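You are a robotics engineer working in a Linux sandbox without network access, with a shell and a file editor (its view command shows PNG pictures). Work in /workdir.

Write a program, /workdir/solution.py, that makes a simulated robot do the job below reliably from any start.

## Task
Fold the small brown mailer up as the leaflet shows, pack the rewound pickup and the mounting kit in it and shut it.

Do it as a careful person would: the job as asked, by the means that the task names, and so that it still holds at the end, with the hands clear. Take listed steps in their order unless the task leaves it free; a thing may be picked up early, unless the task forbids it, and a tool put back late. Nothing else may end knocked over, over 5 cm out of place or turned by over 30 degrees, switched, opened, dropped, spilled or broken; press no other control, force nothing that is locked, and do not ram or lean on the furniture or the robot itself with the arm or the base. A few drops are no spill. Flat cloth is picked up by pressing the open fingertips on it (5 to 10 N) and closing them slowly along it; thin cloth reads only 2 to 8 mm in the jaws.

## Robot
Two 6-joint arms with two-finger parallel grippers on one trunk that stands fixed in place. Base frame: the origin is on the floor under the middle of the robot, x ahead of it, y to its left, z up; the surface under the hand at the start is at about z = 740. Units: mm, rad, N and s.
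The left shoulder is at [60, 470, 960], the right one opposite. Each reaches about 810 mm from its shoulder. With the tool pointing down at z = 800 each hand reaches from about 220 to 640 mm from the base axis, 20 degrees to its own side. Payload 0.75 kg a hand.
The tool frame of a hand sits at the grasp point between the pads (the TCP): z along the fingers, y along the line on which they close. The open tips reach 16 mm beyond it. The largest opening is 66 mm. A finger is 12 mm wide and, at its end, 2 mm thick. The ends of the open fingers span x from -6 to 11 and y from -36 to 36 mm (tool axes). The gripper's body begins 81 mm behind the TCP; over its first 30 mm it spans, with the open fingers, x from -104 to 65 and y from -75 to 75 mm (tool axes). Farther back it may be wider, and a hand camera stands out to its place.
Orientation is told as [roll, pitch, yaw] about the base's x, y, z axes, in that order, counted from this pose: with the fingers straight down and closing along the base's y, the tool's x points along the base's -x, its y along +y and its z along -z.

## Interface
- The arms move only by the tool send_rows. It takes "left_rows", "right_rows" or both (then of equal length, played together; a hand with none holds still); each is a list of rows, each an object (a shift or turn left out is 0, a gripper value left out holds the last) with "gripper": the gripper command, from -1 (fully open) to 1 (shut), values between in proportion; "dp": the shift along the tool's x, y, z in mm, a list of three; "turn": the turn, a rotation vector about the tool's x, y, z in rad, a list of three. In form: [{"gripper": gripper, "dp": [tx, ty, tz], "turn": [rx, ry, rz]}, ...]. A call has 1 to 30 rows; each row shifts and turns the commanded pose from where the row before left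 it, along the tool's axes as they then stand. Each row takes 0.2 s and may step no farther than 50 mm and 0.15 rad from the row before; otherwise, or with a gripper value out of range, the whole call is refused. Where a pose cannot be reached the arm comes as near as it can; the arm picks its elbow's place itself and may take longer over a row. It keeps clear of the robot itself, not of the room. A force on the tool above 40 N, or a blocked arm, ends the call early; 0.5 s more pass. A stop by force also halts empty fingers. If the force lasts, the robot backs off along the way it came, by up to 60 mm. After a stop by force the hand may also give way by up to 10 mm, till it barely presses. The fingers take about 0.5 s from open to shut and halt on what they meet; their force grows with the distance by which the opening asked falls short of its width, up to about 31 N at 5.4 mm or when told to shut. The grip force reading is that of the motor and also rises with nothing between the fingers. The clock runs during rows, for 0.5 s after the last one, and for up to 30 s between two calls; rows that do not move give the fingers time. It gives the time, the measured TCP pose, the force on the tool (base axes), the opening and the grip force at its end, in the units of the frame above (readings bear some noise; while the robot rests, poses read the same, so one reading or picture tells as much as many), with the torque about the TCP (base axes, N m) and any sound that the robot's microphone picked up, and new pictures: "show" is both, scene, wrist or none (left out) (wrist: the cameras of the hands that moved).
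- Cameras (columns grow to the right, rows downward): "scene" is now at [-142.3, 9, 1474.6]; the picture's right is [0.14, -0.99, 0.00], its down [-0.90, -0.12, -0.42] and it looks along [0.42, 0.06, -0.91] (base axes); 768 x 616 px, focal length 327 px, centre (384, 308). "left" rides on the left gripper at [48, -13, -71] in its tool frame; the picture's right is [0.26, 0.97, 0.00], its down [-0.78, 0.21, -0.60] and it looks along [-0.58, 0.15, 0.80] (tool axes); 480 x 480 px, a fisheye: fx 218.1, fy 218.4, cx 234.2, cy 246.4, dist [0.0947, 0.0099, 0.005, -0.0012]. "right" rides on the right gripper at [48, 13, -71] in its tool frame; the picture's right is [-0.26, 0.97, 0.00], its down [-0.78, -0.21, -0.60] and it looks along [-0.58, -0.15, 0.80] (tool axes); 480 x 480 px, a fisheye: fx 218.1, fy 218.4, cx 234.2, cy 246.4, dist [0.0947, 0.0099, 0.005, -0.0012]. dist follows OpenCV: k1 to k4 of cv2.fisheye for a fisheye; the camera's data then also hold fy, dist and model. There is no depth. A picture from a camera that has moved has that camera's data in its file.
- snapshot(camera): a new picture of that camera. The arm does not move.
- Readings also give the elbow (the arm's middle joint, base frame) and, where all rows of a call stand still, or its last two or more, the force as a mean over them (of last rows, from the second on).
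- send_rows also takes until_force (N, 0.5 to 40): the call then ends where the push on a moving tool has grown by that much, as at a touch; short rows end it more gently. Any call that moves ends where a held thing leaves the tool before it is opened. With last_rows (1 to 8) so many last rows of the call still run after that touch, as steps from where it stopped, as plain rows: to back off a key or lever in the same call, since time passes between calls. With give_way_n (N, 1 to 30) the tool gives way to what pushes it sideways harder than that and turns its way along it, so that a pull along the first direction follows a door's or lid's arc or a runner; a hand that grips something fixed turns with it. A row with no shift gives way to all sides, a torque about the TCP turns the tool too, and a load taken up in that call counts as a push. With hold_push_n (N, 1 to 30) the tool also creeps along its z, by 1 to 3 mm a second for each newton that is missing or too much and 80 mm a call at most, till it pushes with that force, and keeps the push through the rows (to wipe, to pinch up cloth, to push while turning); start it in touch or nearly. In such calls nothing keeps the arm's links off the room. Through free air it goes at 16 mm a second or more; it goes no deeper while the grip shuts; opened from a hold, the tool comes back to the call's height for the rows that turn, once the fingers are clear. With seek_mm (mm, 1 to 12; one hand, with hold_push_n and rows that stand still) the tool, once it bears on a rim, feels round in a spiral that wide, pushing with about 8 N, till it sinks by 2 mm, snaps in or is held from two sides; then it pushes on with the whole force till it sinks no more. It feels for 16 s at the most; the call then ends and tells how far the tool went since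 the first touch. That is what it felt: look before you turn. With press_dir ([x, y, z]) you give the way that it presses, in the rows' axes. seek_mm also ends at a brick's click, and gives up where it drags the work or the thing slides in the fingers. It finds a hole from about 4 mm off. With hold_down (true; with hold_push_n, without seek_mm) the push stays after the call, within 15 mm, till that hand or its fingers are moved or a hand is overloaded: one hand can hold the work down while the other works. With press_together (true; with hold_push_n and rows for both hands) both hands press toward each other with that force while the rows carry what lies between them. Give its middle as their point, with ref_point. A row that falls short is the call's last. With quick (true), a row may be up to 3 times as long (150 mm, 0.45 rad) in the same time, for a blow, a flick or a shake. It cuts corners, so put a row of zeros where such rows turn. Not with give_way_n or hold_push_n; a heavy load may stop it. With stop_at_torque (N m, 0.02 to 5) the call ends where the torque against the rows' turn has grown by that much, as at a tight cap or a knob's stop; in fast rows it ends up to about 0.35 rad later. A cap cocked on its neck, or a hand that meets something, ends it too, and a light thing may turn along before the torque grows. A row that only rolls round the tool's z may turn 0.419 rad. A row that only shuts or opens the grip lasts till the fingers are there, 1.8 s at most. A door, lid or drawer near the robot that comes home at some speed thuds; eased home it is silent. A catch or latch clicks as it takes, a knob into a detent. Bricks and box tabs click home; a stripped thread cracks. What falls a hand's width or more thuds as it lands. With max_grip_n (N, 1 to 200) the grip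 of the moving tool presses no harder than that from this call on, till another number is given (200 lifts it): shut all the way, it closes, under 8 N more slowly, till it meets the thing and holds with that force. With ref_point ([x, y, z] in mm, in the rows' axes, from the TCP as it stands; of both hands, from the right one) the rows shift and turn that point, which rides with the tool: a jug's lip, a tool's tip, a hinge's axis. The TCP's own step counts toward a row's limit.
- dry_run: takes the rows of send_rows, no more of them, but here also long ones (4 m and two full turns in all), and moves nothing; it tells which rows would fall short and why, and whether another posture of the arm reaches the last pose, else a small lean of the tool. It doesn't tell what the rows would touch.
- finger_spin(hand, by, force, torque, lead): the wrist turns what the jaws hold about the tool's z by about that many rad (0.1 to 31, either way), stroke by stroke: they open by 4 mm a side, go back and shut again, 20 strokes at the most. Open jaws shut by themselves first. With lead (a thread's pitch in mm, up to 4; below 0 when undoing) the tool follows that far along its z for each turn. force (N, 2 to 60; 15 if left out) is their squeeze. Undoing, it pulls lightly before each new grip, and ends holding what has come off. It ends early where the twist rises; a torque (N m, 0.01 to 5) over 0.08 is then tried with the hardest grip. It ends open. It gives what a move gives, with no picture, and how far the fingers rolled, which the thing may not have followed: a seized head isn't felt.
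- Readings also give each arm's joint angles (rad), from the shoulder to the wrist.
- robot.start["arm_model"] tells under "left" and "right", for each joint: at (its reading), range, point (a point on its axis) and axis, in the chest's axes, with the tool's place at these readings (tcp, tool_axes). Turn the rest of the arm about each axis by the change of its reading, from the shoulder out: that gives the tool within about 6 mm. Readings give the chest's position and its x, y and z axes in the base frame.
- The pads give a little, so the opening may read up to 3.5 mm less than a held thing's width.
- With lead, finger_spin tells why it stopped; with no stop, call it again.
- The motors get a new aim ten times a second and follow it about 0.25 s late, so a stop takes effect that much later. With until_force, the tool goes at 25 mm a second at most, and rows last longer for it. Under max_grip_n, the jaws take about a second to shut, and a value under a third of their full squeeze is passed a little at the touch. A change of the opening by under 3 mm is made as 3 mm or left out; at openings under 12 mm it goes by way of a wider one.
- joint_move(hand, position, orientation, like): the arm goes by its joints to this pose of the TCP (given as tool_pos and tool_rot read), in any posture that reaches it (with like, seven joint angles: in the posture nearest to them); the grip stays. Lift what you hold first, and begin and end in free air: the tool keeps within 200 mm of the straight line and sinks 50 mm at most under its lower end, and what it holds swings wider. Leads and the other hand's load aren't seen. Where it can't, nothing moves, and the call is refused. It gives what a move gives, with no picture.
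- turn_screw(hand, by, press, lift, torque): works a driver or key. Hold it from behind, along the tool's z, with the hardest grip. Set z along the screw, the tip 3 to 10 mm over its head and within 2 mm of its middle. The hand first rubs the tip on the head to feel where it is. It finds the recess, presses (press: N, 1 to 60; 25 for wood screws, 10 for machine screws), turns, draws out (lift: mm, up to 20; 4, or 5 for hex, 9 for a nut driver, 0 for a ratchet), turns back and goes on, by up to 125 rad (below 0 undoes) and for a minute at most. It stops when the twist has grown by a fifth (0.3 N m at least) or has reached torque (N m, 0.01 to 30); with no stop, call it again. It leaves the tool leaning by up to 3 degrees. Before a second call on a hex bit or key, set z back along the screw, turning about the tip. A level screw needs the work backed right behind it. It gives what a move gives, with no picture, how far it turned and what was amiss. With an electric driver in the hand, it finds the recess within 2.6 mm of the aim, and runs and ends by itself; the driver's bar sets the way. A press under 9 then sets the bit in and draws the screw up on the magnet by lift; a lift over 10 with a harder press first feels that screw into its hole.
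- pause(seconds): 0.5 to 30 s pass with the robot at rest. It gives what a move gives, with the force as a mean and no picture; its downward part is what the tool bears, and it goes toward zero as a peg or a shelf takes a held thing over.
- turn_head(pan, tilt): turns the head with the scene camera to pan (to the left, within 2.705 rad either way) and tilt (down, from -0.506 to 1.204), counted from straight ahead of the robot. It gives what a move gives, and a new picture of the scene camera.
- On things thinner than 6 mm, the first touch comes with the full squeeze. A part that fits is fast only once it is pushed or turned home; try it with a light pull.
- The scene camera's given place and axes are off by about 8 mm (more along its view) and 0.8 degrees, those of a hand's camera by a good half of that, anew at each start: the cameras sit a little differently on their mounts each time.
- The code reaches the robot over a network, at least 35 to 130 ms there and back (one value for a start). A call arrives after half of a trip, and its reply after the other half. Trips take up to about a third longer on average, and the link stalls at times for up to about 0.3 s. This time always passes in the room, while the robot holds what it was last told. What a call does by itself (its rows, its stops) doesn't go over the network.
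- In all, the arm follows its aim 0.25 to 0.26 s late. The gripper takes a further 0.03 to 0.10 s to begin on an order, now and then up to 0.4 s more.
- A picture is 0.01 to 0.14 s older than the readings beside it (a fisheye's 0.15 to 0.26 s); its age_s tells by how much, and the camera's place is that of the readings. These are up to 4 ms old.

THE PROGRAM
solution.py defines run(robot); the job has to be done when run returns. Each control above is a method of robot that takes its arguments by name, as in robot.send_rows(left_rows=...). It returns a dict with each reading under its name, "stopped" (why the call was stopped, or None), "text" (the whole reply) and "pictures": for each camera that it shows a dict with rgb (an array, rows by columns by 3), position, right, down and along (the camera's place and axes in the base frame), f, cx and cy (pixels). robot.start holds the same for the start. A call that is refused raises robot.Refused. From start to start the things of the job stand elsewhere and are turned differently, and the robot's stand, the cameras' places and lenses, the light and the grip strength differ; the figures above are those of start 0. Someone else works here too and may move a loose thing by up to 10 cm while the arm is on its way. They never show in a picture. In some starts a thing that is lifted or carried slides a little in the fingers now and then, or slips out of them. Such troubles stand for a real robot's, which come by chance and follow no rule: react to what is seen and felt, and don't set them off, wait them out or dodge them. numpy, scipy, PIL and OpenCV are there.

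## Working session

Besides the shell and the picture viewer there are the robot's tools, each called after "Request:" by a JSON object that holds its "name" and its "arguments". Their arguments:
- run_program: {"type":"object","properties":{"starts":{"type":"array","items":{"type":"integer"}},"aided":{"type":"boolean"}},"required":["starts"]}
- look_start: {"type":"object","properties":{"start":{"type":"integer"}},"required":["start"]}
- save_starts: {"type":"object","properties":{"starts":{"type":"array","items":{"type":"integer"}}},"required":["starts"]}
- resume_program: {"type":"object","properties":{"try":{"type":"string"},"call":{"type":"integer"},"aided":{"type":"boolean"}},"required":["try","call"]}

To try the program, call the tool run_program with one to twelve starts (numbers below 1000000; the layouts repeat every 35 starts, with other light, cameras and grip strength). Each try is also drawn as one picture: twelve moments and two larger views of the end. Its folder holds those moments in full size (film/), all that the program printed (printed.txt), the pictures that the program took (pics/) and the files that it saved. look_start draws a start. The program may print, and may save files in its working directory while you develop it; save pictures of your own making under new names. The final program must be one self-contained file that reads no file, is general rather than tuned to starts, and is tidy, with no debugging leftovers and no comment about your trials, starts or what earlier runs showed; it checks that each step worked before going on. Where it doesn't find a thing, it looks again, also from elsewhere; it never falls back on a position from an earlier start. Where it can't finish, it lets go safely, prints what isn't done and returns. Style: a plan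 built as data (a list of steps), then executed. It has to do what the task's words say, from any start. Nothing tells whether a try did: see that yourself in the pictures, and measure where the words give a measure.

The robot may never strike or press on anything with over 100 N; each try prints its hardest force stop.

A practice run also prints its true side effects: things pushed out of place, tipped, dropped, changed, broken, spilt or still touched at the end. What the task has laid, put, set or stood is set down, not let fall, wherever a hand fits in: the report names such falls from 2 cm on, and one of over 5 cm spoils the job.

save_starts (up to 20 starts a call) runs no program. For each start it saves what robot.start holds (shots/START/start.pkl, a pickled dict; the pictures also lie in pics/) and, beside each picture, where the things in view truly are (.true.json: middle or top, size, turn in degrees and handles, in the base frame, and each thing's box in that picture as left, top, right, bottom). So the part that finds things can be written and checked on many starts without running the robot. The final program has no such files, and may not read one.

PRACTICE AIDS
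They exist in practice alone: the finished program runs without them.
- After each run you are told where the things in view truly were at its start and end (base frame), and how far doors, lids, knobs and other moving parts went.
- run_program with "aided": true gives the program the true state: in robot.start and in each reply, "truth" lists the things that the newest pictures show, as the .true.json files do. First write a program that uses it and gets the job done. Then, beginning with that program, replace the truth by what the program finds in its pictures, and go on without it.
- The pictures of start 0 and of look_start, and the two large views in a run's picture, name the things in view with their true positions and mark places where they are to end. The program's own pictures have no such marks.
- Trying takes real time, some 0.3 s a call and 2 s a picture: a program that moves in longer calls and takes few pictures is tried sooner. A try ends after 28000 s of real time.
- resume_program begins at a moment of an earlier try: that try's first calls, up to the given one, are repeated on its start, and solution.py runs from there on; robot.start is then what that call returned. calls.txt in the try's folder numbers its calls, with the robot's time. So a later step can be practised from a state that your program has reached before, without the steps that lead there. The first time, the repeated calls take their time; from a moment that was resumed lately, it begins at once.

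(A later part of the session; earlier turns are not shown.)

```bash
cd /workdir; cat f/dev.py f/model.py f/body.py f/cam.py
```

```text
import pickle, base64, sys, traceback


def short(n):
    return ''.join(w[0] for w in n.split()) if ' ' in n else n


def tname(n):
    return n.replace('small brown mailer', '').replace(' wall', '').replace(' lid', ' ' if 'wing' in n else ' lid').replace(' flap', '').strip().replace('  ', ' ')


def true_box(truth):
    t = truth['']
    piv = {'front': (0, -51.5), 'back': (0, 51.5), 'left outer': (-83.2, 0), 'right outer': (83.2, 0)}
    A, B = [(0, 0)], [t['centre'][:2]]
    yaws = [math.radians(t['yaw'])]
    for n, p in piv.items():
        u = truth.get(n)
        if u and u['call'] == t['call']:
            A.append(p), B.append(u['pivot'][:2])
            yaws.append(yaws[0] + wrap(math.atan2(u['axis'][1], u['axis'][0]) - math.atan2(PANELS[n][2][1], PANELS[n][2][0]) - yaws[0]))
    R = rot(EZ, (yaws[0] + np.mean(yaws[1:] or yaws)) / 2)
    return pose(R, [*(np.array(B) - np.array(A) @ R[:2, :2].T).mean(0), 740])


I_ = lambda v: ' '.join('%.0f' % x for x in v)
RIGFUN = ('play', 'trace', 'follow', 'travel', 'relax', 'settle', 'wait', 'take', 'sync', 'shoot', 'look', 'where', 'inspect', 'spot', 'update')


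class DevJob(Job):
    def __init__(self, robot):
        if STATE and robot.start.get('time', 1) > 0:
            pictures = {h: robot.snapshot(camera=h)['pictures'][h] for h in SIDE}
            robot.start.update(robot.pause(seconds=0.5), pictures=pictures)
        Job.__init__(self, robot)
        self.log, self.out = [], open('out.txt', 'w')
        self.truth, self.calls, self.step, self.gauge, self.shown, self.moving = {}, 0, 0, np.eye(4), {}, ()
        self.see(robot.start)
        if STATE and robot.start.get('time', 1) > 0:
            d, arms, tr = min((pickle.loads(base64.b64decode(s)) for s in STATE), key=lambda s: sum(np.abs(s[1][h]['q'] - self.arms[h].q).sum() for h in SIDE))
            self.__dict__.update(d)
            for h in SIDE:
                self.arms[h].__dict__.update(arms[h])
            self.tracker.x, self.tracker.P = tr
            self.calls += 3
        inner = self.tracker.update

        def update(shots, tries=1, guesses=({},)):
            prior = self.tracker.state()
            share = inner(shots, tries, guesses)
            self.log.append(dict(kind='update', n=self.calls, prior=prior, post=self.tracker.state(), shots=[s.n for s in shots], tries=tries, guesses=guesses, share=share, step=self.step,
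                                 truth=dict(self.truth), gauge=self.gauge))
            if '' in self.truth:
                if self.step in (0, 1, 2, 5, 6) and share > .55 and gap(self.box, true_box(self.truth))[0] < 30:
                    self.gauge = self.box @ inv(true_box(self.truth))
                D = inv(self.gauge @ true_box(self.truth)) @ self.box
                sd = np.sqrt(np.diag(self.tracker.P))[FOLDS]
                bad = ['%s %.0f/%.0f~%.0f' % (short(n), self.fold(n), t['now'], sd[NAMES.index(n)]) for n, t in self.truth.items()
                       if n in NAMES and 'now' in t and t['call'] > self.calls - 4 and abs(self.fold(n) - t['now']) > 3.5]
                self.say('L %3d %s %s share %.2f off %.1f %.1f %.1f°' % (self.calls, self.where(), ''.join(s.name[0] for s in shots), share, *D[:2, 3], math.degrees(rotvec(D[:3, :3])[2])), *bad)
            else:
                self.say('L %3d %s share %.2f' % (self.calls, self.where(), share), I_(self.tracker.x[:3] * (1, 1, 57.3)), *['%s=%.0f' % (short(n), self.fold(n)) for n in NAMES if abs(self.fold(n)) > 5])
            return share
        self.tracker.update = update

    def where(self):
        f = sys._getframe(1)
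        while f.f_code.co_name in RIGFUN:
            f = f.f_back
        return '%s:%d' % (f.f_code.co_name, f.f_lineno - f.f_code.co_firstlineno)

    def state(self):
        d = {k: v for k, v in self.__dict__.items() if k not in ('robot', 'arms', 'tracker', 'log', 'out', 'reply')}
        return pickle.dumps((d, {h: a.__dict__ for h, a in self.arms.items()}, self.tracker.state()))

    def say(self, *a):
        print(*a, file=self.out, flush=True)

    def see(self, r):
        for t in r.get('truth') or []:
            self.truth[tname(t['name'])] = dict(t, call=self.calls)

    def play(self, commands, grips=None, **k):
        self.moving = list(dict.fromkeys([*commands, *(grips or {})]))
        Job.play(self, commands, grips, **k)

    def take(self, reply):
        Job.take(self, reply)
        self.calls += 1
        self.see(reply)
        d = {k: v for k, v in reply.items() if k not in ('pictures', 'truth')}
        d.update(kind='move', n=self.calls, step=self.step, where=self.where(), cmd={h: a.command.copy() for h, a in self.arms.items()}, box=self.box, truth=dict(self.truth), gauge=self.gauge,
                 goal={h: a.goal.copy() for h, a in self.arms.items()}, now={h: a.now() for h, a in self.arms.items()})
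        self.log.append(d)
        extra = [l[:150] for l in reply['text'].split('\n') if not l.startswith(('left', 'right', 'chest', 'head', 'truth', 'time', 'stop'))]
        if reply['stopped'] or extra:
            self.say('!!', self.calls, self.where(), (reply['stopped'] or '')[:120], extra)
        M = self.gauge @ true_box(self.truth) if '' in self.truth else self.box
        ang = {n: t['now'] for n, t in self.truth.items() if abs(t.get('now', 0) - self.shown.get(n, 0)) > 2.5}
        for h in self.moving[-1:] or ([None] if ang else []):
            self.shown.update(ang)
            s = '  %3d %s' % (self.calls, self.where())
            if h:
                a = self.arms[h]
                s += ' %s at %s err %s F %s op %.0f' % (h[0], I_(apply(inv(M) @ a.now(), TIP)), I_(M[:3, :3].T @ (apply(a.now(), TIP) - apply(a.goal, TIP))), I_(M[:3, :3].T @ a.force), a.opening)
            self.say(s, '|', *['%s=%.0f' % (short(k), v) for k, v in sorted(ang.items())], '|', I_(M[:2, 3]), '%.0f' % math.degrees(math.atan2(M[1, 0], M[0, 0])), self.truth.get('', {}).get('tilt') or '')
        self.moving = ()

    def shoot(self, *cameras):
        self.wait(0.6)
        shots = []
        for name in cameras:
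            r = self.robot.snapshot(camera=name)
            self.calls += 1
            self.see(r)
            shots.append(Shot(name, r['pictures'][name], self.arms))
            shots[-1].n = self.calls
            self.log.append(dict(kind='shot', n=self.calls, step=self.step, where=self.where(), name=name, pic=r['pictures'][name], arms={h: dict(a.__dict__) for h, a in self.arms.items()},
                                 x=self.tracker.x.copy(), truth=dict(self.truth), gauge=self.gauge))
        return shots

    def spot(self, shot, name, centre, reach, turn=math.pi / 2, floor=0.0):
        place, fit = Job.spot(self, shot, name, centre, reach, turn, floor)
        t = self.truth.get({'kit': 'mounting kit', 'pickup': 'rewound pickup', 'board': 'order board'}[name])
        self.log.append(dict(kind='spot', n=shot.n, name=name, args=(centre, reach, turn, floor), place=place, fit=fit, step=self.step))
        self.say('S %3d %s %s %s fit %.2f at %s' % (self.calls, self.where(), name, shot.name, fit, I_(place * (1, 1, 57.3))),
                 *(['off', I_(place[:2] - apply(self.gauge, t['centre'])[:2]), '%.0f' % math.degrees(wrap(2 * (place[2] - math.radians(t['yaw']))) / 2), 'age', self.calls - t['call']] if t else []))
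        return place, fit


def run(robot):
    job = DevJob(robot)
    try:
        while job.step < min(len(PLAN), STOP):
            what, skill, *details = PLAN[job.step]
            job.say('--', job.step, what, 'from call', job.calls, 't', job.reply.get('time'))
            for job.attempt in range(ATTEMPTS):
                try:
                    skill(job, *details)
                    break
                except (Setback, robot.Refused) as e:
                    job.say('XX', job.calls, str(e)[:200])
                    job.shoot('scene', 'left', 'right')
                    stand_down(job)
                    pickle.dump(job.log, open('log.pkl', 'wb'))
            else:
                job.say('XX GAVE UP')
                return
            job.step += 1
            job.log.append(dict(kind='state', call=job.calls, state=job.state(), step=job.step))
        job.shoot('scene')
        job.say('-- END', job.calls, 't', job.reply.get('time'), *['%s %s %s' % (n[-3:], I_(apply(inv(true_box(job.truth)), job.truth[n]['centre'])), job.truth[n]['tilt']) for n in ('mounting kit', 'rewound pickup') if n in job.truth])
    except Exception:
        job.say('XX CRASH', traceback.format_exc())
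    finally:
        pickle.dump(job.log, open('log.pkl', 'wb'))


# The blank in its own frame: origin under the base's middle, X to the right, Y toward the lid.
CARD = 3.0


def mirrored(half):
    return half + [(-x, y) for x, y in half[::-1]]


def cut_out():
    """name: (parent, point on the crease, crease axis, outline)."""
    notch = [(10 * math.cos(a), -110.3 + 10 * math.sin(a)) for a in np.radians([0, 30, 60])]
    corner = [(47 + 19 * math.cos(a), 242.5 + 19 * math.sin(a)) for a in np.radians([0, 22, 45, 68, 90])]
    panels = {
        "base": (None, (0, 0), (1, 0), mirrored([(83.2, -51.5), (83.2, 51.5)])),
        "front": ("base", (0, -51.5), (-1, 0), mirrored(notch[::-1] + [(80, -110.3), (80, -51.5)])),
        "back": ("base", (0, 51.5), (1, 0), mirrored([(80, 51.5), (80, 110.4)])),
        "lid": ("back", (0, 110.4), (1, 0), mirrored([(72, 110.4), (72, 210.1)])),
        "tuck": ("lid", (0, 210.1), (1, 0), mirrored([(66, 210.1)] + corner)),
    }
    ear = [(80, 54.2), (122, 54.2), (126, 58), (126, 92), (102, 106.2), (80, 107.6)]
    wing = [(72, 113), (79, 113.6), (88, 118), (97, 124.5), (107, 135.5), (114, 145), (120.3, 155),
            (120.3, 185), (72, 202)]
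    for side, s in (("left", -1), ("right", 1)):
        for name, parent, x, outline in (
                ("outer", "base", 83.2, [(83.2, -52.3), (141.6, -52.3), (141.6, 52.3), (83.2, 52.3)]),
                ("top", side + " outer", 142.3, [(141.6, -48.3), (149, -48.3), (149, 48.3), (141.6, 48.3)]),
                ("inner", side + " top", 149, [(149, -48.3), (205.7, -45.3), (205.7, 45.3), (149, 48.3)]),
                ("back ear", "back", 80, ear),
                ("front ear", "front", 80, [(x, -y) for x, y in ear[::-1]]),
                ("wing", "lid", 72, wing)):
            panels[side + " " + name] = (parent, (s * x, 0), (0, -s), [(s * x, y) for x, y in outline[::s]])
    return panels


PANELS = cut_out()


def hull_boxes(hand, opening):
    """The gripper as boxes in the tool frame: (low corner, high corner)."""
    y = 13 * -SIDE[hand]
    boxes = [((-36, -75, -111), (18, 75, -81)), ((-30, -32, -215), (26, 32, -111)), ((-104, -22, -140), (-30, 22, -94)),
             ((18, y - 11, -100), (65, y + 11, -68))]
    for s in (-1, 1):
        for h0, h1 in ((0, 8), (8, 20), (20, 35), (35, 55), (55, 75), (75, 97)):
            h = (h0 + h1) / 2
            ys = sorted((s * opening / 2, s * (opening / 2 + min(1.5 + .44 * h, 40))))
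            boxes.append(((-2.6 - .13 * h, ys[0], 16 - h1), (8.4 + .2 * h, ys[1], 16 - h0)))
    return np.array(boxes, float)


def hull_corners(hand):
    return np.array([corner for box in hull_boxes(hand, 66)[:4] for corner in itertools.product(*box.T)])


def frames(M, folds):
    """Where each panel of the flat blank lies, for its creases' angles in degrees."""
    F = {}
    for (name, (parent, point, axis, _)), angle in zip(PANELS.items(), folds):
        p, R = vec(*point, CARD / 2), rot(vec(*axis, 0), math.radians(angle))
        F[name] = F[parent] @ pose(R, p - R @ p) if parent else M
    return np.array(list(F.values()))


class View:
    """A picture with its camera; T places the camera (x right, y down, z along)."""

    def __init__(self, pic):
        self.rgb = np.ascontiguousarray(pic["rgb"])
        U, _, Vt = np.linalg.svd(np.column_stack([pic["right"], pic["down"], pic["along"]]))
        self.T = pose(U @ Vt, pic["position"])
        self.f = vec(pic["f"], pic.get("fy", pic["f"]))
        self.c = vec(pic["cx"], pic["cy"])
        self.dist = pic.get("dist")

    def pixels(self, P):
        """Pixels of points given in the camera's own frame."""
        P = np.asarray(P, float)
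        if self.dist is None:
            return P[..., :2] / np.maximum(P[..., 2:], 1e-3) * self.f + self.c
        r = np.hypot(P[..., 0], P[..., 1]) + 1e-9
        a = np.minimum(np.arctan2(r, P[..., 2]), 1.6)
        k, s = self.dist, a * a
        a = a * (1 + s * (k[0] + s * (k[1] + s * (k[2] + s * k[3]))))
        return P[..., :2] * (a / r)[..., None] * self.f + self.c

    def project(self, P, T=None):
        return self.pixels(apply(inv(self.T if T is None else T), P))

    def within(self, uv):
        size = vec(*self.rgb.shape[1::-1])
        inside = ((uv > 5) & (uv < size - 6)).all(-1)
        return inside if self.dist is None else inside & (np.linalg.norm(uv - self.c, axis=-1) < 250)

    def rays(self, uv):
        """Unit rays through pixels, in the camera's own frame."""
        m = (np.asarray(uv, float) - self.c) / self.f
        r = np.linalg.norm(m, axis=-1) + 1e-9
        if self.dist is None:
            a = np.arctan(r)
        else:
            k, a = self.dist, r.copy()
            for _ in range(12):
                s = a * a
                a = r / (1 + s * (k[0] + s * (k[1] + s * (k[2] + s * k[3]))))
        return np.concatenate([m * (np.sin(a) / r)[..., None], np.cos(a)[..., None]], axis=-1)
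```

```bash
cd /workdir; cat f/track.py; sed -n 1,119p f/kin.py
```

```text
NAMES = list(PANELS)
MAP_CORNER = vec(-220.0, -130.0)


def survey_blank():
    """A map of the panels (1 mm), and for points along their outlines: panel, place, outward normal, crease."""
    labels, rows = np.full((420, 440), 255, np.uint8), []
    for k, (_, _, _, outline) in enumerate(PANELS.values()):
        cv2.fillPoly(labels, [np.int32(np.round((np.array(outline) - MAP_CORNER) * 16))], k, shift=4)
    for k, (_, _, _, outline) in enumerate(PANELS.values()):
        corners = np.c_[outline, np.full(len(outline), CARD / 2)]
        for a, b in zip(corners, np.roll(corners, -1, 0)):
            normal, count = np.cross(unit(b - a), EZ), max(1, round(np.linalg.norm(b - a) / 6))
            for t in (np.arange(count) + 0.5) / count:
                p = a + (b - a) * t
                column, row = np.int32(np.round((p + normal * 1.5)[:2] - MAP_CORNER))
                rows.append((k, p, normal, labels[row, column] not in (k, 255)))
    return (labels, *map(np.array, zip(*rows)))


LABELS, RIM_PANEL, RIM_POINT, RIM_NORMAL, RIM_CREASE = survey_blank()


def lineage(name):
    return [name] + lineage(PANELS[name][0]) if name else []


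CARRIES = np.array([[hinge in lineage(name) for hinge in NAMES] for name in NAMES], float)


def panel_depths(F, eye, points):
    """Where the ray from the eye through each point meets each panel: 1 is at the point, inf is nowhere."""
    back = np.linalg.inv(F)
    start = back[:, :3, :3] @ eye + back[:, :3, 3]
    way = (points - eye) @ back[:, :3, :3].transpose(0, 2, 1)
    t = (CARD / 2 - start[:, 2:]) / (way[..., 2] + 1e-9)
    cell = np.clip(start[:, None, :2] + t[..., None] * way[..., :2] - MAP_CORNER + 0.5, 0, 419).astype(int)
    return np.where((LABELS[cell[..., 1], cell[..., 0]] == np.arange(len(F))[:, None]) & (t > 0), t, np.inf)


def behind_boxes(boxes, eye, points):
    with np.errstate(divide="ignore", invalid="ignore"):
        t = (boxes[:, :, None] - eye) / (points - eye)
    enter, leave = t.min(1).max(-1), t.max(1).min(-1)
    return ((enter < leave) & (enter > 0) & (enter < 1)).any(0)


class Shot(View):
    """A picture as brightness, redness and brownness, with the grippers that may stand in it."""

    def __init__(self, name, pic, arms):
        View.__init__(self, pic)
        log = np.log(cv2.GaussianBlur(self.rgb.astype(np.float32), (0, 0), 0.7) + 10)
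        self.name = name
        self.tones = np.dstack([log[..., 1], log[..., 0] - log[..., 1], log[..., 0] - log[..., 2]])
        self.grippers = [(arm, arm.q.copy(), hull_boxes(arm.hand, arm.opening) + [[-2], [2]]) for arm in arms.values()]
        self.q = arms[name].q.copy() if name in arms else None

    def sample(self, uv):
        uv = uv.astype(np.float32)
        return cv2.remap(self.tones, uv[..., 0], uv[..., 1], cv2.INTER_LINEAR)

    def hidden(self, C, points):
        hidden = np.zeros(len(points), bool)
        for arm, q, boxes in self.grippers:
            back = arm.mount @ inv(C) if arm.hand == self.name else inv(arm.true_pose(q))
            hidden |= behind_boxes(boxes, apply(back, C[:3, 3]), apply(back, points))
        return hidden


class Rim:
    """The panels' edges that a shot should show, and how much like an edge the picture is across each."""

    def __init__(self, shot, C, F, reach):
        eye, R = C[:3, 3], F[RIM_PANEL, :3, :3]
        point = np.einsum("nij,nj->ni", R, RIM_POINT) + F[RIM_PANEL, :3, 3]
        out, face = np.einsum("nij,nj->ni", R, RIM_NORMAL), R[..., 2]
        distance = np.linalg.norm(eye - point, axis=1)
        facing = np.sum((eye - point) * face, axis=1) / distance
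        inner, outer = (panel_depths(F, eye, point + out * d) for d in (-3, 3))
        own = np.arange(len(F))[:, None] == RIM_PANEL
        inner[own] = outer[own] = np.inf
        beyond = (outer.min(0) - 1) * distance
        level = np.abs(np.sum(F[outer.argmin(0), :3, 2] * face, axis=1)) > 0.9
        uv = shot.project(point, C)
        seen = (inner.min(0) > 1) & ~(level & (beyond < 8)) & shot.within(uv) & ((point - eye) @ C[:3, 2] > 15)
        seen[seen] = ~shot.hidden(C, point[seen])
        point = (point + face * np.sign(facing)[:, None] * CARD / 2 * ~RIM_CREASE[:, None])[seen]
        self.index, self.point, self.uv = np.flatnonzero(seen), point, shot.project(point, C)
        slope = np.stack([shot.project(point + e, C) - self.uv for e in np.eye(3)], axis=-1)
        along = np.einsum("nij,nj->ni", slope, np.cross(face, out)[seen])
        self.weight = np.minimum(np.linalg.norm(along, axis=1) * 3, 1) * np.where(RIM_CREASE[seen], 0.3, 1)
        along /= np.linalg.norm(along, axis=1, keepdims=True) + 1e-9
        across = along[:, ::-1] * (1, -1)
        across *= np.sign(np.einsum("ni,nij,nj->n", across, slope, out[seen]))[:, None]
        self.across, self.slope = across, np.einsum("ni,nij->nj", across, slope)
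        self.steps = np.arange(-round(reach * 2), round(reach * 2) + 1) / 2
        self.strength = np.zeros((len(point), len(self.steps)))
        if len(point):
            steps = np.arange(-round(reach * 2) - 6, round(reach * 2) + 7) / 2
            line = self.uv[:, None] + steps[:, None] * across[:, None]
            tones = np.mean([shot.sample(line + along[:, None] * k) for k in (-1.5, 0, 1.5)], axis=0)
            change, inside, outside = tones[:, 8:-4] - tones[:, 4:-8], tones[:, :-12], tones[:, 12:]
            redder = np.clip(change[..., 1], -0.02, 0.2) * np.isinf(beyond[seen])[:, None]
            machine = (outside[..., 2] < 0.4) & (outside[..., 0] < inside[..., 0])
            self.strength = (np.abs(change[..., 0]) / 0.1 + redder / 0.04) * ((inside[..., 2] > 0.45) & ~machine)

    def nearest_edges(self, spread):
        """For each point the likeliest edge: how many pixels outward it lies, and its strength."""
        peak = self.strength >= cv2.dilate(self.strength, np.ones((1, 5)))
        merit = np.log(np.clip(self.strength * peak, 0.01, 6)) - (self.steps / spread[:, None]) ** 2 / 2
        best, rows = np.clip(merit.argmax(1), 1, len(self.steps) - 2), np.arange(len(spread))
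        a, b, c = (self.strength[rows, best + k] for k in (-1, 0, 1))
        return self.steps[best] + np.clip((c - a) / (2 * b - a - c + 1e-6), -1, 1) / 4, b

    def merit(self):
        """Above zero where most of the edges are there."""
        closeness = 1 - 0.5 * (self.steps / self.steps[-1]) ** 2
        return self.weight @ ((np.minimum(self.strength / 2.5, 1) * closeness).max(1, initial=0) - 0.45)


def lattice(centre, spans, steps):
    axes = [c + step * np.arange(-round(span / step), round(span / step) + 1) for c, span, step in zip(centre, spans, steps)]
    return np.stack(np.meshgrid(*axes), axis=-1).reshape(-1, len(axes))


def placed(places, points):
    """The points for each place (x, y, yaw) on the table."""
    c, s = np.cos(places[:, 2:]), np.sin(places[:, 2:])
    x, y, z = points.T
    return np.stack([places[:, :1] + c * x - s * y, places[:, 1:2] + s * x + c * y, TABLE + z + 0 * c], axis=-1)


def card_cue(inside, outside):
    return np.tanh((outside[..., 1] - inside[..., 1]) / 0.1) * (inside[..., 2] > 0.6)


def search(shot, C, points, normals, cue, centre, reach, turn, coarse, side=0.0):
    """The place (x, y, yaw) where an outline stands out best in a shot, and how well (1 at the best).

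    Toward the camera the outline lies lower by side, for the thing's side shows there."""
    radius = np.linalg.norm(points[:, :2], axis=1).max()
    spans = (*np.broadcast_to(reach, 2), turn)

    def contrast(places, band):
        inside, outside = (placed(places, points + normals * d) for d in (-band, band))
        low = EZ * side * (np.sum((outside - inside) * (C[:3, 3] - inside), axis=-1, keepdims=True) > 0)
        return cue(shot.sample(shot.project(inside - low, C)), shot.sample(shot.project(outside - low, C))).mean(1)

    for step in (coarse, coarse / 3, coarse / 9):
        places = lattice(centre, spans, (step, step, step * 1.5 / radius))
        scores = np.concatenate([contrast(part, max(step * 0.7, 3.0))
                                 for part in np.array_split(places, len(places) // 4000 + 1)])
        centre, spans = places[scores.argmax()], (step * 1.3, step * 1.3, step * 2 / radius)
    return centre, scores.max()


PLACE, FOLDS = slice(0, 3), slice(3, 20)
MOUNT = {"scene": slice(20, 26), "left": slice(26, 32), "right": slice(32, 38)}
SHAKE = {"scene": slice(38, 44), "left": slice(44, 50), "right": slice(50, 56)}
JOINTS = {"left": slice(56, 65), "right": slice(65, 74)}


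class Tracker:
    """One estimate of the mailer's place and folds and of the cameras' and arms' errors, kept up from edges."""

    def __init__(self, arms):
        self.arms = arms
        self.x, spread = np.zeros(74), np.ones(74)
        for name in MOUNT:
            spread[MOUNT[name]] = [8, 8, 12, .012, .012, .012] if name == "scene" else [3, 3, 6, .008, .008, .008]
        for hand in JOINTS:
            spread[JOINTS[hand]] = [.01, .008, .008, .04, .04, .04, 6, 5, 3]
        self.P = np.diag(spread ** 2)
        self.support = np.zeros((2, len(NAMES)))

    @property
    def box(self):
        return on_table(*self.x[PLACE])

    def fold(self, name):
        return self.x[FOLDS][NAMES.index(name)]

    def frames(self, x):
        return frames(on_table(*x[PLACE]), x[FOLDS])

    def camera(self, shot, x=None):
        x = self.x if x is None else x
        C, error = shot.T, x[MOUNT[shot.name]] + x[SHAKE[shot.name]]
        if shot.name in JOINTS:
            offset, shift = np.split(x[JOINTS[shot.name]], [6])
            C = moved(fk(shot.name, shot.q + offset), shift) @ self.arms[shot.name].mount
        return C @ pose(rot(error[3:]), error[:3])

    def state(self):
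        return self.x.copy(), self.P.copy()

    def restore(self, state):
        self.x, self.P = state[0].copy(), state[1].copy()
        for hand, arm in self.arms.items():
            arm.correct(*np.split(state[0][JOINTS[hand]].copy(), [6]))

    def reset(self, part, value, spread):
        self.x[part] = value
        self.P[part] = self.P[:, part] = 0
        self.P[part, part] = np.diag(np.square(spread))

    def expect(self, name, angle, spread):
        k = FOLDS.start + NAMES.index(name)
        self.reset(slice(k, k + 1), angle, [spread])

    def loosen(self, shift):
        self.P[PLACE, PLACE] += np.diag([shift, shift, shift / 200]) ** 2
        self.P[FOLDS, FOLDS] += np.diag(np.where(np.abs(self.x[FOLDS]) > 6, 2.0, 0.3) ** 2)

    def merit(self, shots, x, reach=2.5):
        F = self.frames(x)
        return sum(Rim(s, self.camera(s, x), F, reach * (1 if s.name == "scene" else 2)).merit() for s in shots)

    def slopes(self, shot, rim, x):
        """How many pixels outward each edge point moves for each unknown."""
        F, C = self.frames(x), self.camera(shot, x)
        wrench = np.c_[rim.slope, np.cross(rim.point, rim.slope)]
        J = np.zeros((len(wrench), len(x)))
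        J[:, PLACE] = wrench @ np.array([[*EX, 0, 0, 0], [*EY, 0, 0, 0], [x[1], -x[0], 0, *EZ]]).T
        for k, (_, point, axis, _) in enumerate(PANELS.values()):
            w = F[k, :3, :3] @ np.radians([*axis, 0])
            twist = np.r_[np.cross(apply(F[k], (*point, CARD / 2)), w), w]
            J[:, FOLDS.start + k] = wrench @ twist * CARRIES[RIM_PANEL[rim.index], k] * (k > 0)
        for j in np.r_[MOUNT[shot.name], SHAKE[shot.name], JOINTS.get(shot.name, slice(0, 0))]:
            D = self.camera(shot, x + 1e-5 * (np.arange(len(x)) == j)) @ inv(C)
            J[:, j] = wrench @ np.r_[D[:3, 3], rotvec(D[:3, :3])] / -1e-5
        return J

    def refine(self, shots, x):
        """Draws the model onto the edges from the guess x; gives the state, its covariance and its merit."""
        prior, doubt = np.linalg.inv(self.P), np.sqrt(np.diag(self.P))
        doubt[FOLDS] = np.minimum(doubt[FOLDS], 4) / doubt[FOLDS]
        doubt[:FOLDS.start] = doubt[FOLDS.stop:] = 1
        P = self.P * np.outer(doubt, doubt)
        for share in (1, .6, .35, .2, .1, 0, 0):
            rows = []
            for shot in shots:
                rim = Rim(shot, self.camera(shot, x), self.frames(x), 4 + share * (6 if shot.name == "scene" else 30))
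                J, scale = self.slopes(shot, rim, x), np.linalg.norm(rim.slope, axis=1)
                fine = 0.5 + 0.6 * scale
                spread = fine * 1.5 + share * np.sqrt(np.sum(J @ P * J, axis=1))
                offset, strength = rim.nearest_edges(spread)
                rows.append((J, offset, rim.weight * (strength > 1) / (1 + (2 * scale) ** 2), spread, fine))
            J, offset, weight, spread, fine = (np.concatenate(column) for column in zip(*rows))
            step = np.zeros(len(x))
            for k in range(1, 6):
                trust = weight / (1 + ((offset - J @ step) / np.maximum(1.5 * spread / k, 1.5 * fine)) ** 2) ** 2
                H = prior + J.T @ (J * trust[:, None])
                step = np.linalg.solve(H, J.T @ (trust * offset) + prior @ (self.x - x))
            x = x + step
        return x, np.linalg.inv(H), self.merit(shots, x, 1.5) - (x - self.x) @ prior @ (x - self.x) / 2

    def scan(self, shots, x):
        """Tries each doubtful crease over its whole range."""
        x, spread = x.copy(), np.sqrt(np.diag(self.P))
        for k in np.flatnonzero(spread[FOLDS] > 5) + FOLDS.start:
            merits = {}
            for d in np.arange(-2.2 * spread[k], 2.2 * spread[k], 3.0):
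                x[k] = max(self.x[k] + d, -2)
                merits[x[k]] = self.merit(shots, x) - (d / spread[k]) ** 2 / 2
            x[k] = max(merits, key=merits.get)
        return x

    def update(self, shots, tries=1, guesses=({},)):
        """Takes in new shots; gives the share of the expected edges that were found."""
        for name, part in SHAKE.items():
            self.reset(part, 0, [.4] * 3 + [.0004] * 3 if name == "scene" else [1.0] * 3 + [.004] * 3)
        starts = [self.x.copy() for _ in guesses]
        for x, guess in zip(starts, guesses):
            x[FOLDS] = [guess.get(name, self.fold(name)) for name in NAMES]
        first = max((self.refine(shots, self.scan(shots, x)) for x in starts), key=lambda fit: fit[2])
        others = np.random.default_rng(0).multivariate_normal(self.x, self.P, tries - 1)
        others[:, FOLDS] = first[0][FOLDS]
        again = [self.scan(shots, first[0])] if np.diag(self.P)[FOLDS].max() > 25 else []
        self.restore(max([first] + [self.refine(shots, x) for x in [*again, *others]], key=lambda fit: fit[2]))
        self.support[:] = 0
        for shot in shots:
            rim = Rim(shot, self.camera(shot), self.frames(self.x), 1.5 if shot.name == "scene" else 3)
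            for row, counts in enumerate((rim.strength.max(1, initial=0) > 1.2, 1)):
                self.support[row] += np.bincount(RIM_PANEL[rim.index], rim.weight * counts, len(NAMES))
        return self.support[0].sum() / (self.support[1].sum() + 10)

    def hunt(self, shot, centre, reach, turn):
        """Looks for the mailer, folded as last seen, far and wide in a scene shot."""
        F, C = frames(np.eye(4), self.x[FOLDS]), self.camera(shot)
        R = F[RIM_PANEL, :3, :3]
        points = np.einsum("nij,nj->ni", R, RIM_POINT) + F[RIM_PANEL, :3, 3]
        normals, eye = np.einsum("nij,nj->ni", R, RIM_NORMAL), apply(inv(on_table(*centre)), C[:3, 3])
        outline = np.flatnonzero(np.isinf(panel_depths(F, eye, points + normals * 5).min(0)))
        outline = outline[::len(outline) // 70 + 1]
        place, _ = search(shot, C, points[outline], normals[outline], card_cue, centre, reach, turn, 10.0)
        self.reset(PLACE, place, [15, 15, .05])
import itertools
import math
from collections import namedtuple

import cv2
import numpy as np

TABLE = 740.0
SIDE = {"left": 1.0, "right": -1.0}
UPPER = math.hypot(60.0, 300.0)
CRANK = math.atan2(60.0, 300.0)
FOREARM = 300.0
HAND = 199.8
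LOW = np.array([-3.054, -1.815, 0.035, -3.054, -1.832, -3.054])
HIGH = np.array([3.054, 1.221, 3.106, 3.054, 2.199, 3.054])
EX, EY, EZ = np.eye(3)


def vec(*a):
    return np.array(a, float)


def unit(v):
    v = np.asarray(v, float)
    return v / (np.linalg.norm(v) + 1e-12)


def rot(axis, angle=1.0):
    return cv2.Rodrigues(np.asarray(axis, float) * angle)[0]


def rotvec(R):
    v = vec(R[2, 1] - R[1, 2], R[0, 2] - R[2, 0], R[1, 0] - R[0, 1]) / 2
    s, c = np.linalg.norm(v), (np.trace(R) - 1) / 2
    if s < 1e-6 and c < 0:
        return cv2.Rodrigues(R)[0].ravel()
    return v * (math.atan2(s, c) / s) if s > 1e-12 else v


def pose(R=None, p=None):
    T = np.eye(4)
    if R is not None:
        T[:3, :3] = R
    if p is not None:
        T[:3, 3] = p
    return T


def inv(T):
    return pose(T[:3, :3].T, -T[:3, :3].T @ T[:3, 3])


def apply(T, p):
    return np.asarray(p, float) @ T[:3, :3].T + T[:3, 3]


def moved(T, shift):
    return pose(T[:3, :3], T[:3, 3] + shift)


def on_table(x, y, yaw):
    return pose(rot(EZ, yaw), (x, y, TABLE))


def wrap(a):
    return (a + math.pi) % (2 * math.pi) - math.pi


def read_pose(reply, hand):
    r, p, y = reply[hand + "_tool_rot"]
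    R = rot(EZ, y) @ rot(EY, p) @ rot(EX, r) @ np.diag([-1.0, 1.0, -1.0])
    return pose(R, reply[hand + "_tool_pos"])


def read_joints(reply, hand):
    q = np.delete(np.array(reply[hand + "_joint angles"], float), 2)
    q[[0, 3, 5]] *= -SIDE[hand]
    return q


def shoulder(hand):
    return vec(60.0, 470.0 * SIDE[hand], 960.0)


def chain(hand, q):
    """The tool's pose, and each joint's axis and a point on it."""
    R1 = rot(EZ, q[0])
    s = shoulder(hand)
    elbow = s + R1 @ vec(math.sin(q[1] + CRANK), 0, math.cos(q[1] + CRANK)) * UPPER
    R3 = R1 @ rot(EY, q[1] + q[2])
    wrist = elbow + R3[:, 2] * FOREARM
    R4 = R3 @ rot(EZ, q[3])
    R = R4 @ rot(EY, q[4]) @ rot(EZ, q[5])
    axes = np.array([EZ, R1[:, 1], R1[:, 1], R3[:, 2], R4[:, 1], R[:, 2]])
    return pose(R, wrist + R[:, 2] * HAND), axes, np.array([s, s, elbow, wrist, wrist, wrist])


def fk(hand, q):
    return chain(hand, q)[0]


def jacobian(hand, q):
    T, axes, points = chain(hand, q)
    return np.vstack([np.cross(axes, T[:3, 3] - points).T, axes.T])


def ik(hand, T, near=None):
    """Joint angles for a tool pose, elbow up; they may lie outside the joints' ranges."""
    w = T[:3, 3] - T[:3, 2] * HAND - shoulder(hand)
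    r, d = math.hypot(w[0], w[1]), np.linalg.norm(w)
    bend = math.acos(np.clip((d * d - UPPER ** 2 - FOREARM ** 2) / (2 * UPPER * FOREARM), -1, 1))
    lean = math.atan2(r, w[2]) - math.atan2(FOREARM * math.sin(bend), UPPER + FOREARM * math.cos(bend))
    q = np.zeros(6)
    q[:3] = math.atan2(w[1], w[0]), lean - CRANK, bend + CRANK
    M = (rot(EZ, q[0]) @ rot(EY, q[1] + q[2])).T @ T[:3, :3]
    q[3:] = math.atan2(M[1, 2], M[0, 2]), math.acos(np.clip(M[2, 2], -1, 1)), math.atan2(M[2, 1], -M[2, 0])
    if near is not None:
        q[5] = near[5] + wrap(q[5] - near[5])
    return q
```

```bash
cd /workdir; for s in 53 57 67 44; do echo "== $s"; grep -E '^(XX|!!|-- END)' runs/059_start$s/out.txt | cut -c1-260; done; ls runs/059_start53 runs/059_start53/film; cat runs/060_start36/out.txt | cut -c1-220
```

```text
== 53
!! 371 seat_side:9  ['heard: click']
!! 455 seat_side:9  ['heard: click']
-- END 625 t 1157.4 kit -22 6 11 0 kup 25 5 11 0
== 57
!! 335 press_side:4  ['heard: click']
!! 421 seat_side:9  ['heard: click']
!! 559 shut_lid:29 stopped in row 4 (left hand): the held thing left the tool; the commanded pose is now the measured one []
XX 559 a move was stopped: stopped in row 4 (left hand): the held thing left the tool; the commanded pose is now the measured one
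-- END 589 t 1090.5 kit -21 4 11 0 kup 24 6 11 0
== 67
!! 367 seat_side:9  ['heard: click']
!! 451 seat_side:9  ['heard: click']
!! 614 slide:5 stopped in row 3 (right hand): the force on the tool passed its limit at 41 N (the readings are from after the stop); th []
XX 614 a move was stopped: stopped in row 3 (right hand): the force on the tool passed its limit at 41 N (the readings are from after the stop); the commanded pose is now the measured one
-- END 638 t 1177.1 kit -22 6 11 0 kup 25 4 11 0
== 44
XX 123 the mailer didn't go where it should
XX 182 the mailer didn't go where it should
XX GAVE UP
runs/059_start53:
calls.txt
film
film.png
log.pkl
out.txt
pics
printed.txt
solution.py

runs/059_start53/film:
00_0s.png
01_93s.png
02_281s.png
03_409s.png
04_580s.png
05_691s.png
06_824s.png
07_868s.png
08_986s.png
09_1068s.png
10_1156s.png
11_1158s.png
-- 16 roll and lock the left side from call 370 t 650.4
  371 crease_top:6 l at -235 -2 49 err -1 -1 -3 F 1 4 5 op 0 | | 392 10 -91 
  372 crease_top:7 l at -204 -2 10 err 0 -1 -2 F -4 -10 7 op 0 | | 392 10 -91 
  373 crease_top:8 l at -122 -1 58 err -2 -0 -4 F -4 -2 -7 op 0 | li=40 lo=55 | 392 10 -91 
  374 work_side:2 l at -100 -1 66 err 1 -0 -2 F -6 -10 6 op 0 | front=85 lfe=87 lo=76 | 392 10 -91 
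  375 work_side:2 l at -86 -1 71 err -1 0 -1 F -6 -9 6 op 0 | lbe=89 lo=87 | 392 10 -91 
  376 work_side:2 l at -80 1 70 err -2 1 2 F -13 -13 11 op 0 | lbe=106 lfe=103 lo=91 lt=11 | 392 10 -91 
  377 work_side:2 l at -68 0 67 err 2 4 5 F -7 -8 8 op 0 | lbe=96 lfe=95 li=50 lt=50 | 394 9 -91 
  378 work_side:2 l at -66 -0 64 err 0 3 6 F -11 -13 13 op 0 | lbe=100 lfe=98 li=46 lt=61 | 394 9 -91 
  379 crease_top:10 l at -66 -0 63 err 0 -0 -1 F -2 -5 15 op 0 | li=38 lt=72 | 394 9 -91 
  380 crease_top:11 | lbe=90 lfe=90 lt=93 | 394 9 -91 
  381 crease_top:12 l at -128 -3 78 err -0 1 -2 F 5 11 -8 op 0 | lbe=85 lfe=85 lo=50 lt=54 | 394 9 -91 
  382 seat_side:4 l at -130 -5 82 err 1 -1 -1 F -2 -1 -7 op 40 | | 394 9 -91 
  383 work_side:2 l at -104 -3 49 err 4 0 8 F -13 -16 18 op 40 | lbe=111 lfe=111 lo=58 lt=76 | 394 9 -91 
  384 work_side:2 l at -94 -3 51 err -0 -0 -1 F -1 2 -7 op 40 | lbe=93 lfe=92 li=42 lo=62 lt=73 | 394 9 -91 
  385 work_side:2 l at -80 -3 55 err 0 -1 -2 F -3 -1 -6 op 37 | lbe=87 lfe=87 lo=76 lt=63 | 394 9 -91 
  386 work_side:2 l at -76 -2 54 err -2 -1 -2 F -10 -9 6 op 30 | li=46 lo=85 lt=67 | 394 9 -91 
  387 work_side:2 l at -75 -1 48 err 2 -0 -1 F -11 -10 3 op 26 | li=52 lt=82 | 394 9 -91 
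  388 work_side:2 l at -76 -0 39 err 3 -1 1 F -8 -7 4 op 23 | li=65 lo=88 lt=89 | 394 9 -91 
  389 work_side:2 l at -74 0 26 err 5 -1 2 F -10 -8 4 op 23 | lt=95 | 394 9 -91 
  390 work_side:2 l at -73 2 21 err 7 0 7 F -14 -12 12 op 23 | lbe=90 lfe=90 li=73 lt=89 | 394 9 -91 
  391 work_side:2 l at -75 2 21 err 7 2 7 F 7 2 16 op 18 | li=93 lt=76 | 394 8 -92 
!! 392 work_side:2 stopped in row 1 (left hand): the held thing left the tool; the commanded pose is now the measured one ['heard: click']
  392 work_side:2 l at -81 0 11 err 3 0 -1 F -6 -4 -1 op 13 | front=88 li=99 lt=81 | 394 7 -92 
XX 392 a move was stopped: stopped in row 1 (left hand): the held thing left the tool; the commanded pose is now the measured one
  397 stand_down:8 l at -81 1 12 err -0 1 1 F -4 -4 -7 op 13 | | 394 7 -92 
  398 stand_down:9 l at -80 2 13 err 2 2 2 F 4 2 -7 op 20 | | 394 7 -92 
  399 stand_down:10 l at -73 -29 105 err 4 3 12 F 13 9 -4 op 20 | | 394 7 -92 
  401 let_go:15 r at 109 5 73 err -4 5 10 F -8 11 -8 op 30 | | 396 8 -91 
XX GAVE UP
```

```bash
cd /workdir; awk '/^-- 4 /,0' runs/059_start44/out.txt | cut -c1-200 | head -90; sed -n '/^def roll_side/,/^def fold_wing/p' f059/skills.py
```

```text
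-- 4 bring the blank between the hands from call 73 t 134.6
L  75 centre_blank:1 s share 0.96 off -0.3 -0.2 0.0°
   76 station:33 l at -1 44 91 err -0 -0 1 F -10 -7 3 op 66 | | 362 230 -62 
   77 slide:2 l at 0 45 12 err 1 0 -1 F 4 2 6 op 66 | | 362 230 -62 
   78 slide:3 l at 0 45 4 err 1 0 4 F -14 -7 19 op 66 | | 363 230 -62 
   79 slide:5 l at 3 44 5 err -2 8 4 F -21 -2 20 op 66 | | 392 69 -61 
   80 slide:6 l at 0 41 70 err 1 0 -3 F -1 -1 -9 op 66 | | 389 69 -61 
L  83 station:36 sl share 0.95 off -0.4 0.9 0.2°
   84 station:33 l at 1 48 88 err 1 2 -2 F -1 -1 -9 op 66 | | 389 69 -61 
   85 slide:2 l at 1 45 14 err 2 -1 1 F 1 1 5 op 66 | | 389 69 -61 
   86 slide:3 l at -1 46 5 err 1 1 5 F -15 -7 12 op 66 | | 390 68 -61 
   87 slide:5 l at -2 46 6 err 2 9 5 F 14 11 4 op 65 | | 388 67 -61 
   88 slide:6 l at -1 46 72 err 1 2 -1 F -0 -1 -9 op 66 | | 386 66 -61 
L  91 station:36 sl share 0.96 off -0.7 0.6 0.5°
   92 station:33 l at -0 47 88 err 1 1 -2 F -1 -0 -9 op 66 | | 386 66 -61 
   93 slide:2 l at 0 45 14 err 1 -1 1 F 3 0 5 op 66 | | 386 66 -61 
   94 slide:3 l at 0 48 6 err 1 2 6 F -6 -2 12 op 66 | | 386 66 -61 
   95 slide:5 l at -1 48 6 err 4 5 5 F 17 8 4 op 65 | | 384 67 -60 
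   96 slide:6 l at 2 49 72 err 0 1 -1 F -1 -1 -9 op 66 | | 382 68 -61 
L  99 station:36 sl share 0.96 off -0.6 0.7 0.4°
  100 station:33 l at -1 47 88 err 0 1 -2 F 16 8 -6 op 66 | | 382 68 -61 
  101 slide:2 l at 1 44 14 err 2 -1 1 F 3 -0 5 op 66 | | 382 68 -61 
  102 slide:3 l at -1 47 6 err 1 1 6 F -14 -4 12 op 66 | | 383 67 -60 
  103 slide:5 l at -2 47 6 err 2 -0 5 F -20 -8 21 op 66 | | 390 61 -61 
  104 slide:6 l at -7 47 72 err 1 3 -1 F 6 3 -6 op 66 | | 389 62 -61 
L 107 station:36 sl share 0.96 off -0.4 1.0 0.5°
  108 station:33 l at -2 48 86 err -1 2 -4 F -0 -1 -9 op 66 | | 389 62 -61 
  109 slide:2 l at 0 47 15 err 1 1 2 F 4 2 5 op 66 | | 389 62 -61 
  110 slide:3 l at -1 46 6 err 2 0 6 F -10 -1 13 op 66 | | 390 60 -61 
  111 slide:5 l at -3 46 6 err 5 1 5 F 18 6 3 op 66 | | 384 66 -61 
  112 slide:6 l at 1 48 71 err -0 1 -2 F -1 1 -9 op 66 | | 383 68 -61 
L 115 station:36 sl share 0.96 off -0.2 0.8 0.3°
  116 station:33 l at -0 48 88 err 0 2 -2 F -1 0 -8 op 66 | | 383 68 -61 
  117 slide:2 l at 0 47 13 err 1 1 -0 F 3 2 5 op 66 | | 383 68 -61 
  118 slide:3 l at -1 46 6 err 2 0 6 F -12 -4 14 op 66 | | 385 66 -61 
  119 slide:5 l at -1 46 6 err 1 -1 5 F -20 -7 20 op 66 | | 389 62 -61 
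  120 slide:6 l at -7 45 69 err -1 1 -4 F 1 1 -8 op 66 | | 388 63 -61 
L 123 station:36 sl share 0.95 off -0.3 1.0 0.4°
XX 123 the mailer didn't go where it should
  128 stand_down:8 l at -7 46 72 err -0 1 0 F -7 -3 -2 op 66 | | 388 63 -61 
  129 stand_down:9 l at -6 46 72 err 0 1 0 F -7 -2 -2 op 66 | | 388 63 -61 
  130 stand_down:10 l at -23 58 157 err 2 2 -1 F 0 -2 -9 op 66 | | 388 63 -61 
L 134 centre_blank:1 s share 0.96 off -0.4 1.0 0.4°
  135 station:33 l at -0 45 93 err 0 -1 3 F -16 -4 2 op 66 | | 388 63 -61 
  136 slide:2 l at -2 45 13 err -2 -1 0 F 1 -0 6 op 66 | | 388 63 -61 
  137 slide:3 l at -1 46 6 err 2 1 6 F -16 -6 13 op 66 | | 390 61 -61 
  138 slide:5 l at -2 46 6 err 4 1 5 F 19 6 3 op 66 | | 385 67 -61 
  139 slide:6 l at 2 46 72 err 0 0 -1 F -1 -0 -9 op 66 | | 383 69 -61 
L 142 station:36 sl share 0.95 off -0.5 0.4 0.3°
  143 station:33 l at 0 45 88 err 1 0 -2 F 17 7 -6 op 66 | | 383 69 -61 
  144 slide:2 l at -0 43 14 err 0 -2 1 F 3 -0 5 op 66 | | 383 69 -61 
  145 slide:3 l at -1 46 6 err 3 1 6 F -15 -6 12 op 66 | | 385 67 -61 
  146 slide:5 l at -1 46 6 err 1 1 5 F -21 -5 22 op 66 | | 390 62 -61 
  147 slide:6 l at -8 44 71 err -1 0 -2 F 1 0 -8 op 66 | | 389 63 -61 
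L 150 station:36 sl share 0.96 off -0.5 0.6 0.4°
  151 station:33 l at -1 47 89 err -0 1 -1 F -1 0 -9 op 66 | | 389 63 -61 
  152 slide:2 l at -1 44 15 err -0 -2 2 F 3 1 6 op 66 | | 389 63 -61 
  153 slide:3 l at -1 46 6 err 2 1 6 F -16 -5 13 op 66 | | 391 61 -61 
  154 slide:5 l at -3 45 7 err 5 2 6 F 18 6 5 op 65 | | 386 66 -61 
  155 slide:6 l at 1 46 69 err 0 0 -4 F -1 0 -10 op 66 | | 384 68 -61 
L 158 station:36 sl share 0.96 off -0.5 0.4 0.4°
  159 station:33 l at -0 46 87 err 1 1 -3 F 17 5 -6 op 66 | | 384 68 -61 
  160 slide:2 l at -1 46 12 err -1 0 -1 F 4 1 5 op 66 | | 384 68 -61 
  161 slide:3 l at -1 46 7 err 3 1 7 F -17 -4 15 op 66 | | 386 65 -61 
  162 slide:5 l at -1 47 6 err 1 0 5 F -22 -8 24 op 66 | | 389 62 -61 
  163 slide:6 l at -8 44 69 err -0 0 -4 F 5 2 -6 op 66 | | 389 62 -61 
L 166 station:36 sl share 0.95 off -0.7 0.6 0.5°
  167 station:33 l at -1 46 88 err -0 0 -2 F -1 1 -9 op 66 | | 389 62 -61 
  168 slide:2 l at 0 44 13 err 1 -1 0 F 3 1 5 op 66 | | 389 62 -61 
  169 slide:3 l at -1 45 6 err 1 -0 6 F -14 -6 15 op 66 | | 389 61 -61 
  170 slide:5 l at -2 45 7 err 6 1 6 F 19 6 4 op 66 | | 386 66 -61 
  171 slide:6 l at 1 46 69 err 1 0 -4 F -1 1 -9 op 66 | | 385 68 -61 
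L 174 station:36 sl share 0.95 off -0.5 0.6 0.3°
  175 station:33 l at -2 46 85 err -2 -0 -5 F 8 2 -8 op 66 | | 385 68 -61 
  176 slide:2 l at -1 45 11 err -1 -1 -2 F -1 -0 5 op 66 | | 385 68 -61 
  177 slide:3 l at -1 45 6 err 2 0 6 F -17 -4 14 op 66 | | 386 66 -61 
  178 slide:5 l at -0 46 7 err 2 4 6 F -21 -5 25 op 66 | | 389 62 -61 
  179 slide:6 l at -6 45 70 err -0 0 -3 F -1 -1 -9 op 66 | | 388 63 -61 
L 182 station:36 sl share 0.95 off -0.4 0.6 0.3°
XX 182 the mailer didn't go where it should
  187 stand_down:8 l at -6 46 73 err -0 1 0 F 1 1 -1 op 66 | | 388 63 -61 
  188 stand_down:9 l at -6 46 73 err -0 1 0 F 1 0 -0 op 66 | | 388 63 -61 
  189 stand_down:10 l at -24 58 156 err 1 1 -4 F -1 -1 -8 op 66 | | 388 63 -61 
XX GAVE UP
def roll_side(job, hand):
    """Raises a side, rolls it over the ears and locks it."""
    P = lambda *waypoint: astride_side(job, hand, *waypoint)
    parts = [hand + part for part in (" outer", " top", " inner")]
    if job.attempt:
        for part in parts:
            job.expect(part, 55, 32)
        ready(job, hand, -BACK)
        states = ((3, 3, 35), (5, 10, 58), (45, 10, 50), (60, 45, 60), (90, 72, 105))
        job.look(hand, shift=8, guesses=[dict(zip(parts, state)) for state in states])
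        lift_side(job, hand)
    clicks, (outer, top, inner) = job.clicks, side_folds(job, hand)
    if outer < 75 or inner < 230:
        X = 89.2 + 59.1 * cos(outer) + 6.7 * cos(top) + 59 * cos(inner)
        z = max(59.1 * sin(outer) + 6.7 * sin(top) + 59 * sin(inner) - 23.5, 8)
        job.travel(hand, P(X + 30, z + 40, 40, 0), grip=1)
        job.follow(hand, [P(X, z, 40, 0)])
        job.follow(hand, [P(185, 13, 43, 0), P(152, 19, 47, 0), P(141, 42, 45, 0), P(119, 63, 38, 0)], step=7)
        work_side(job, hand, [(96, 71, 28, 0, 14), (80, 72, 22, 5, 28), (71, 68, 20, 8, 28), (68, 60, 17, 11, 25),
                              (68, 52, 14, 14, 24)])
    else:
        job.travel(hand, P(67, 85, 8, 20, 24), grip=jaws(24))
    for _ in range(3):
        seat_side(job, hand)
        if job.clicks == clicks:
            press_side(job, hand)
        if job.clicks > clicks:
            break
        job.follow(hand, [P(67, 85, 8, 20, 24)], grip=jaws(24))
    need(job.clicks > clicks, "the side's tab didn't click into its slot")
    for name, angle in zip(parts + [hand + " back ear", hand + " front ear"], (90, 83, 96, 90, 90)):
        job.expect(name, angle, 1)
    inspect(job, hand, -BACK, shift=5)


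def fold_wing(job, hand, x):
```

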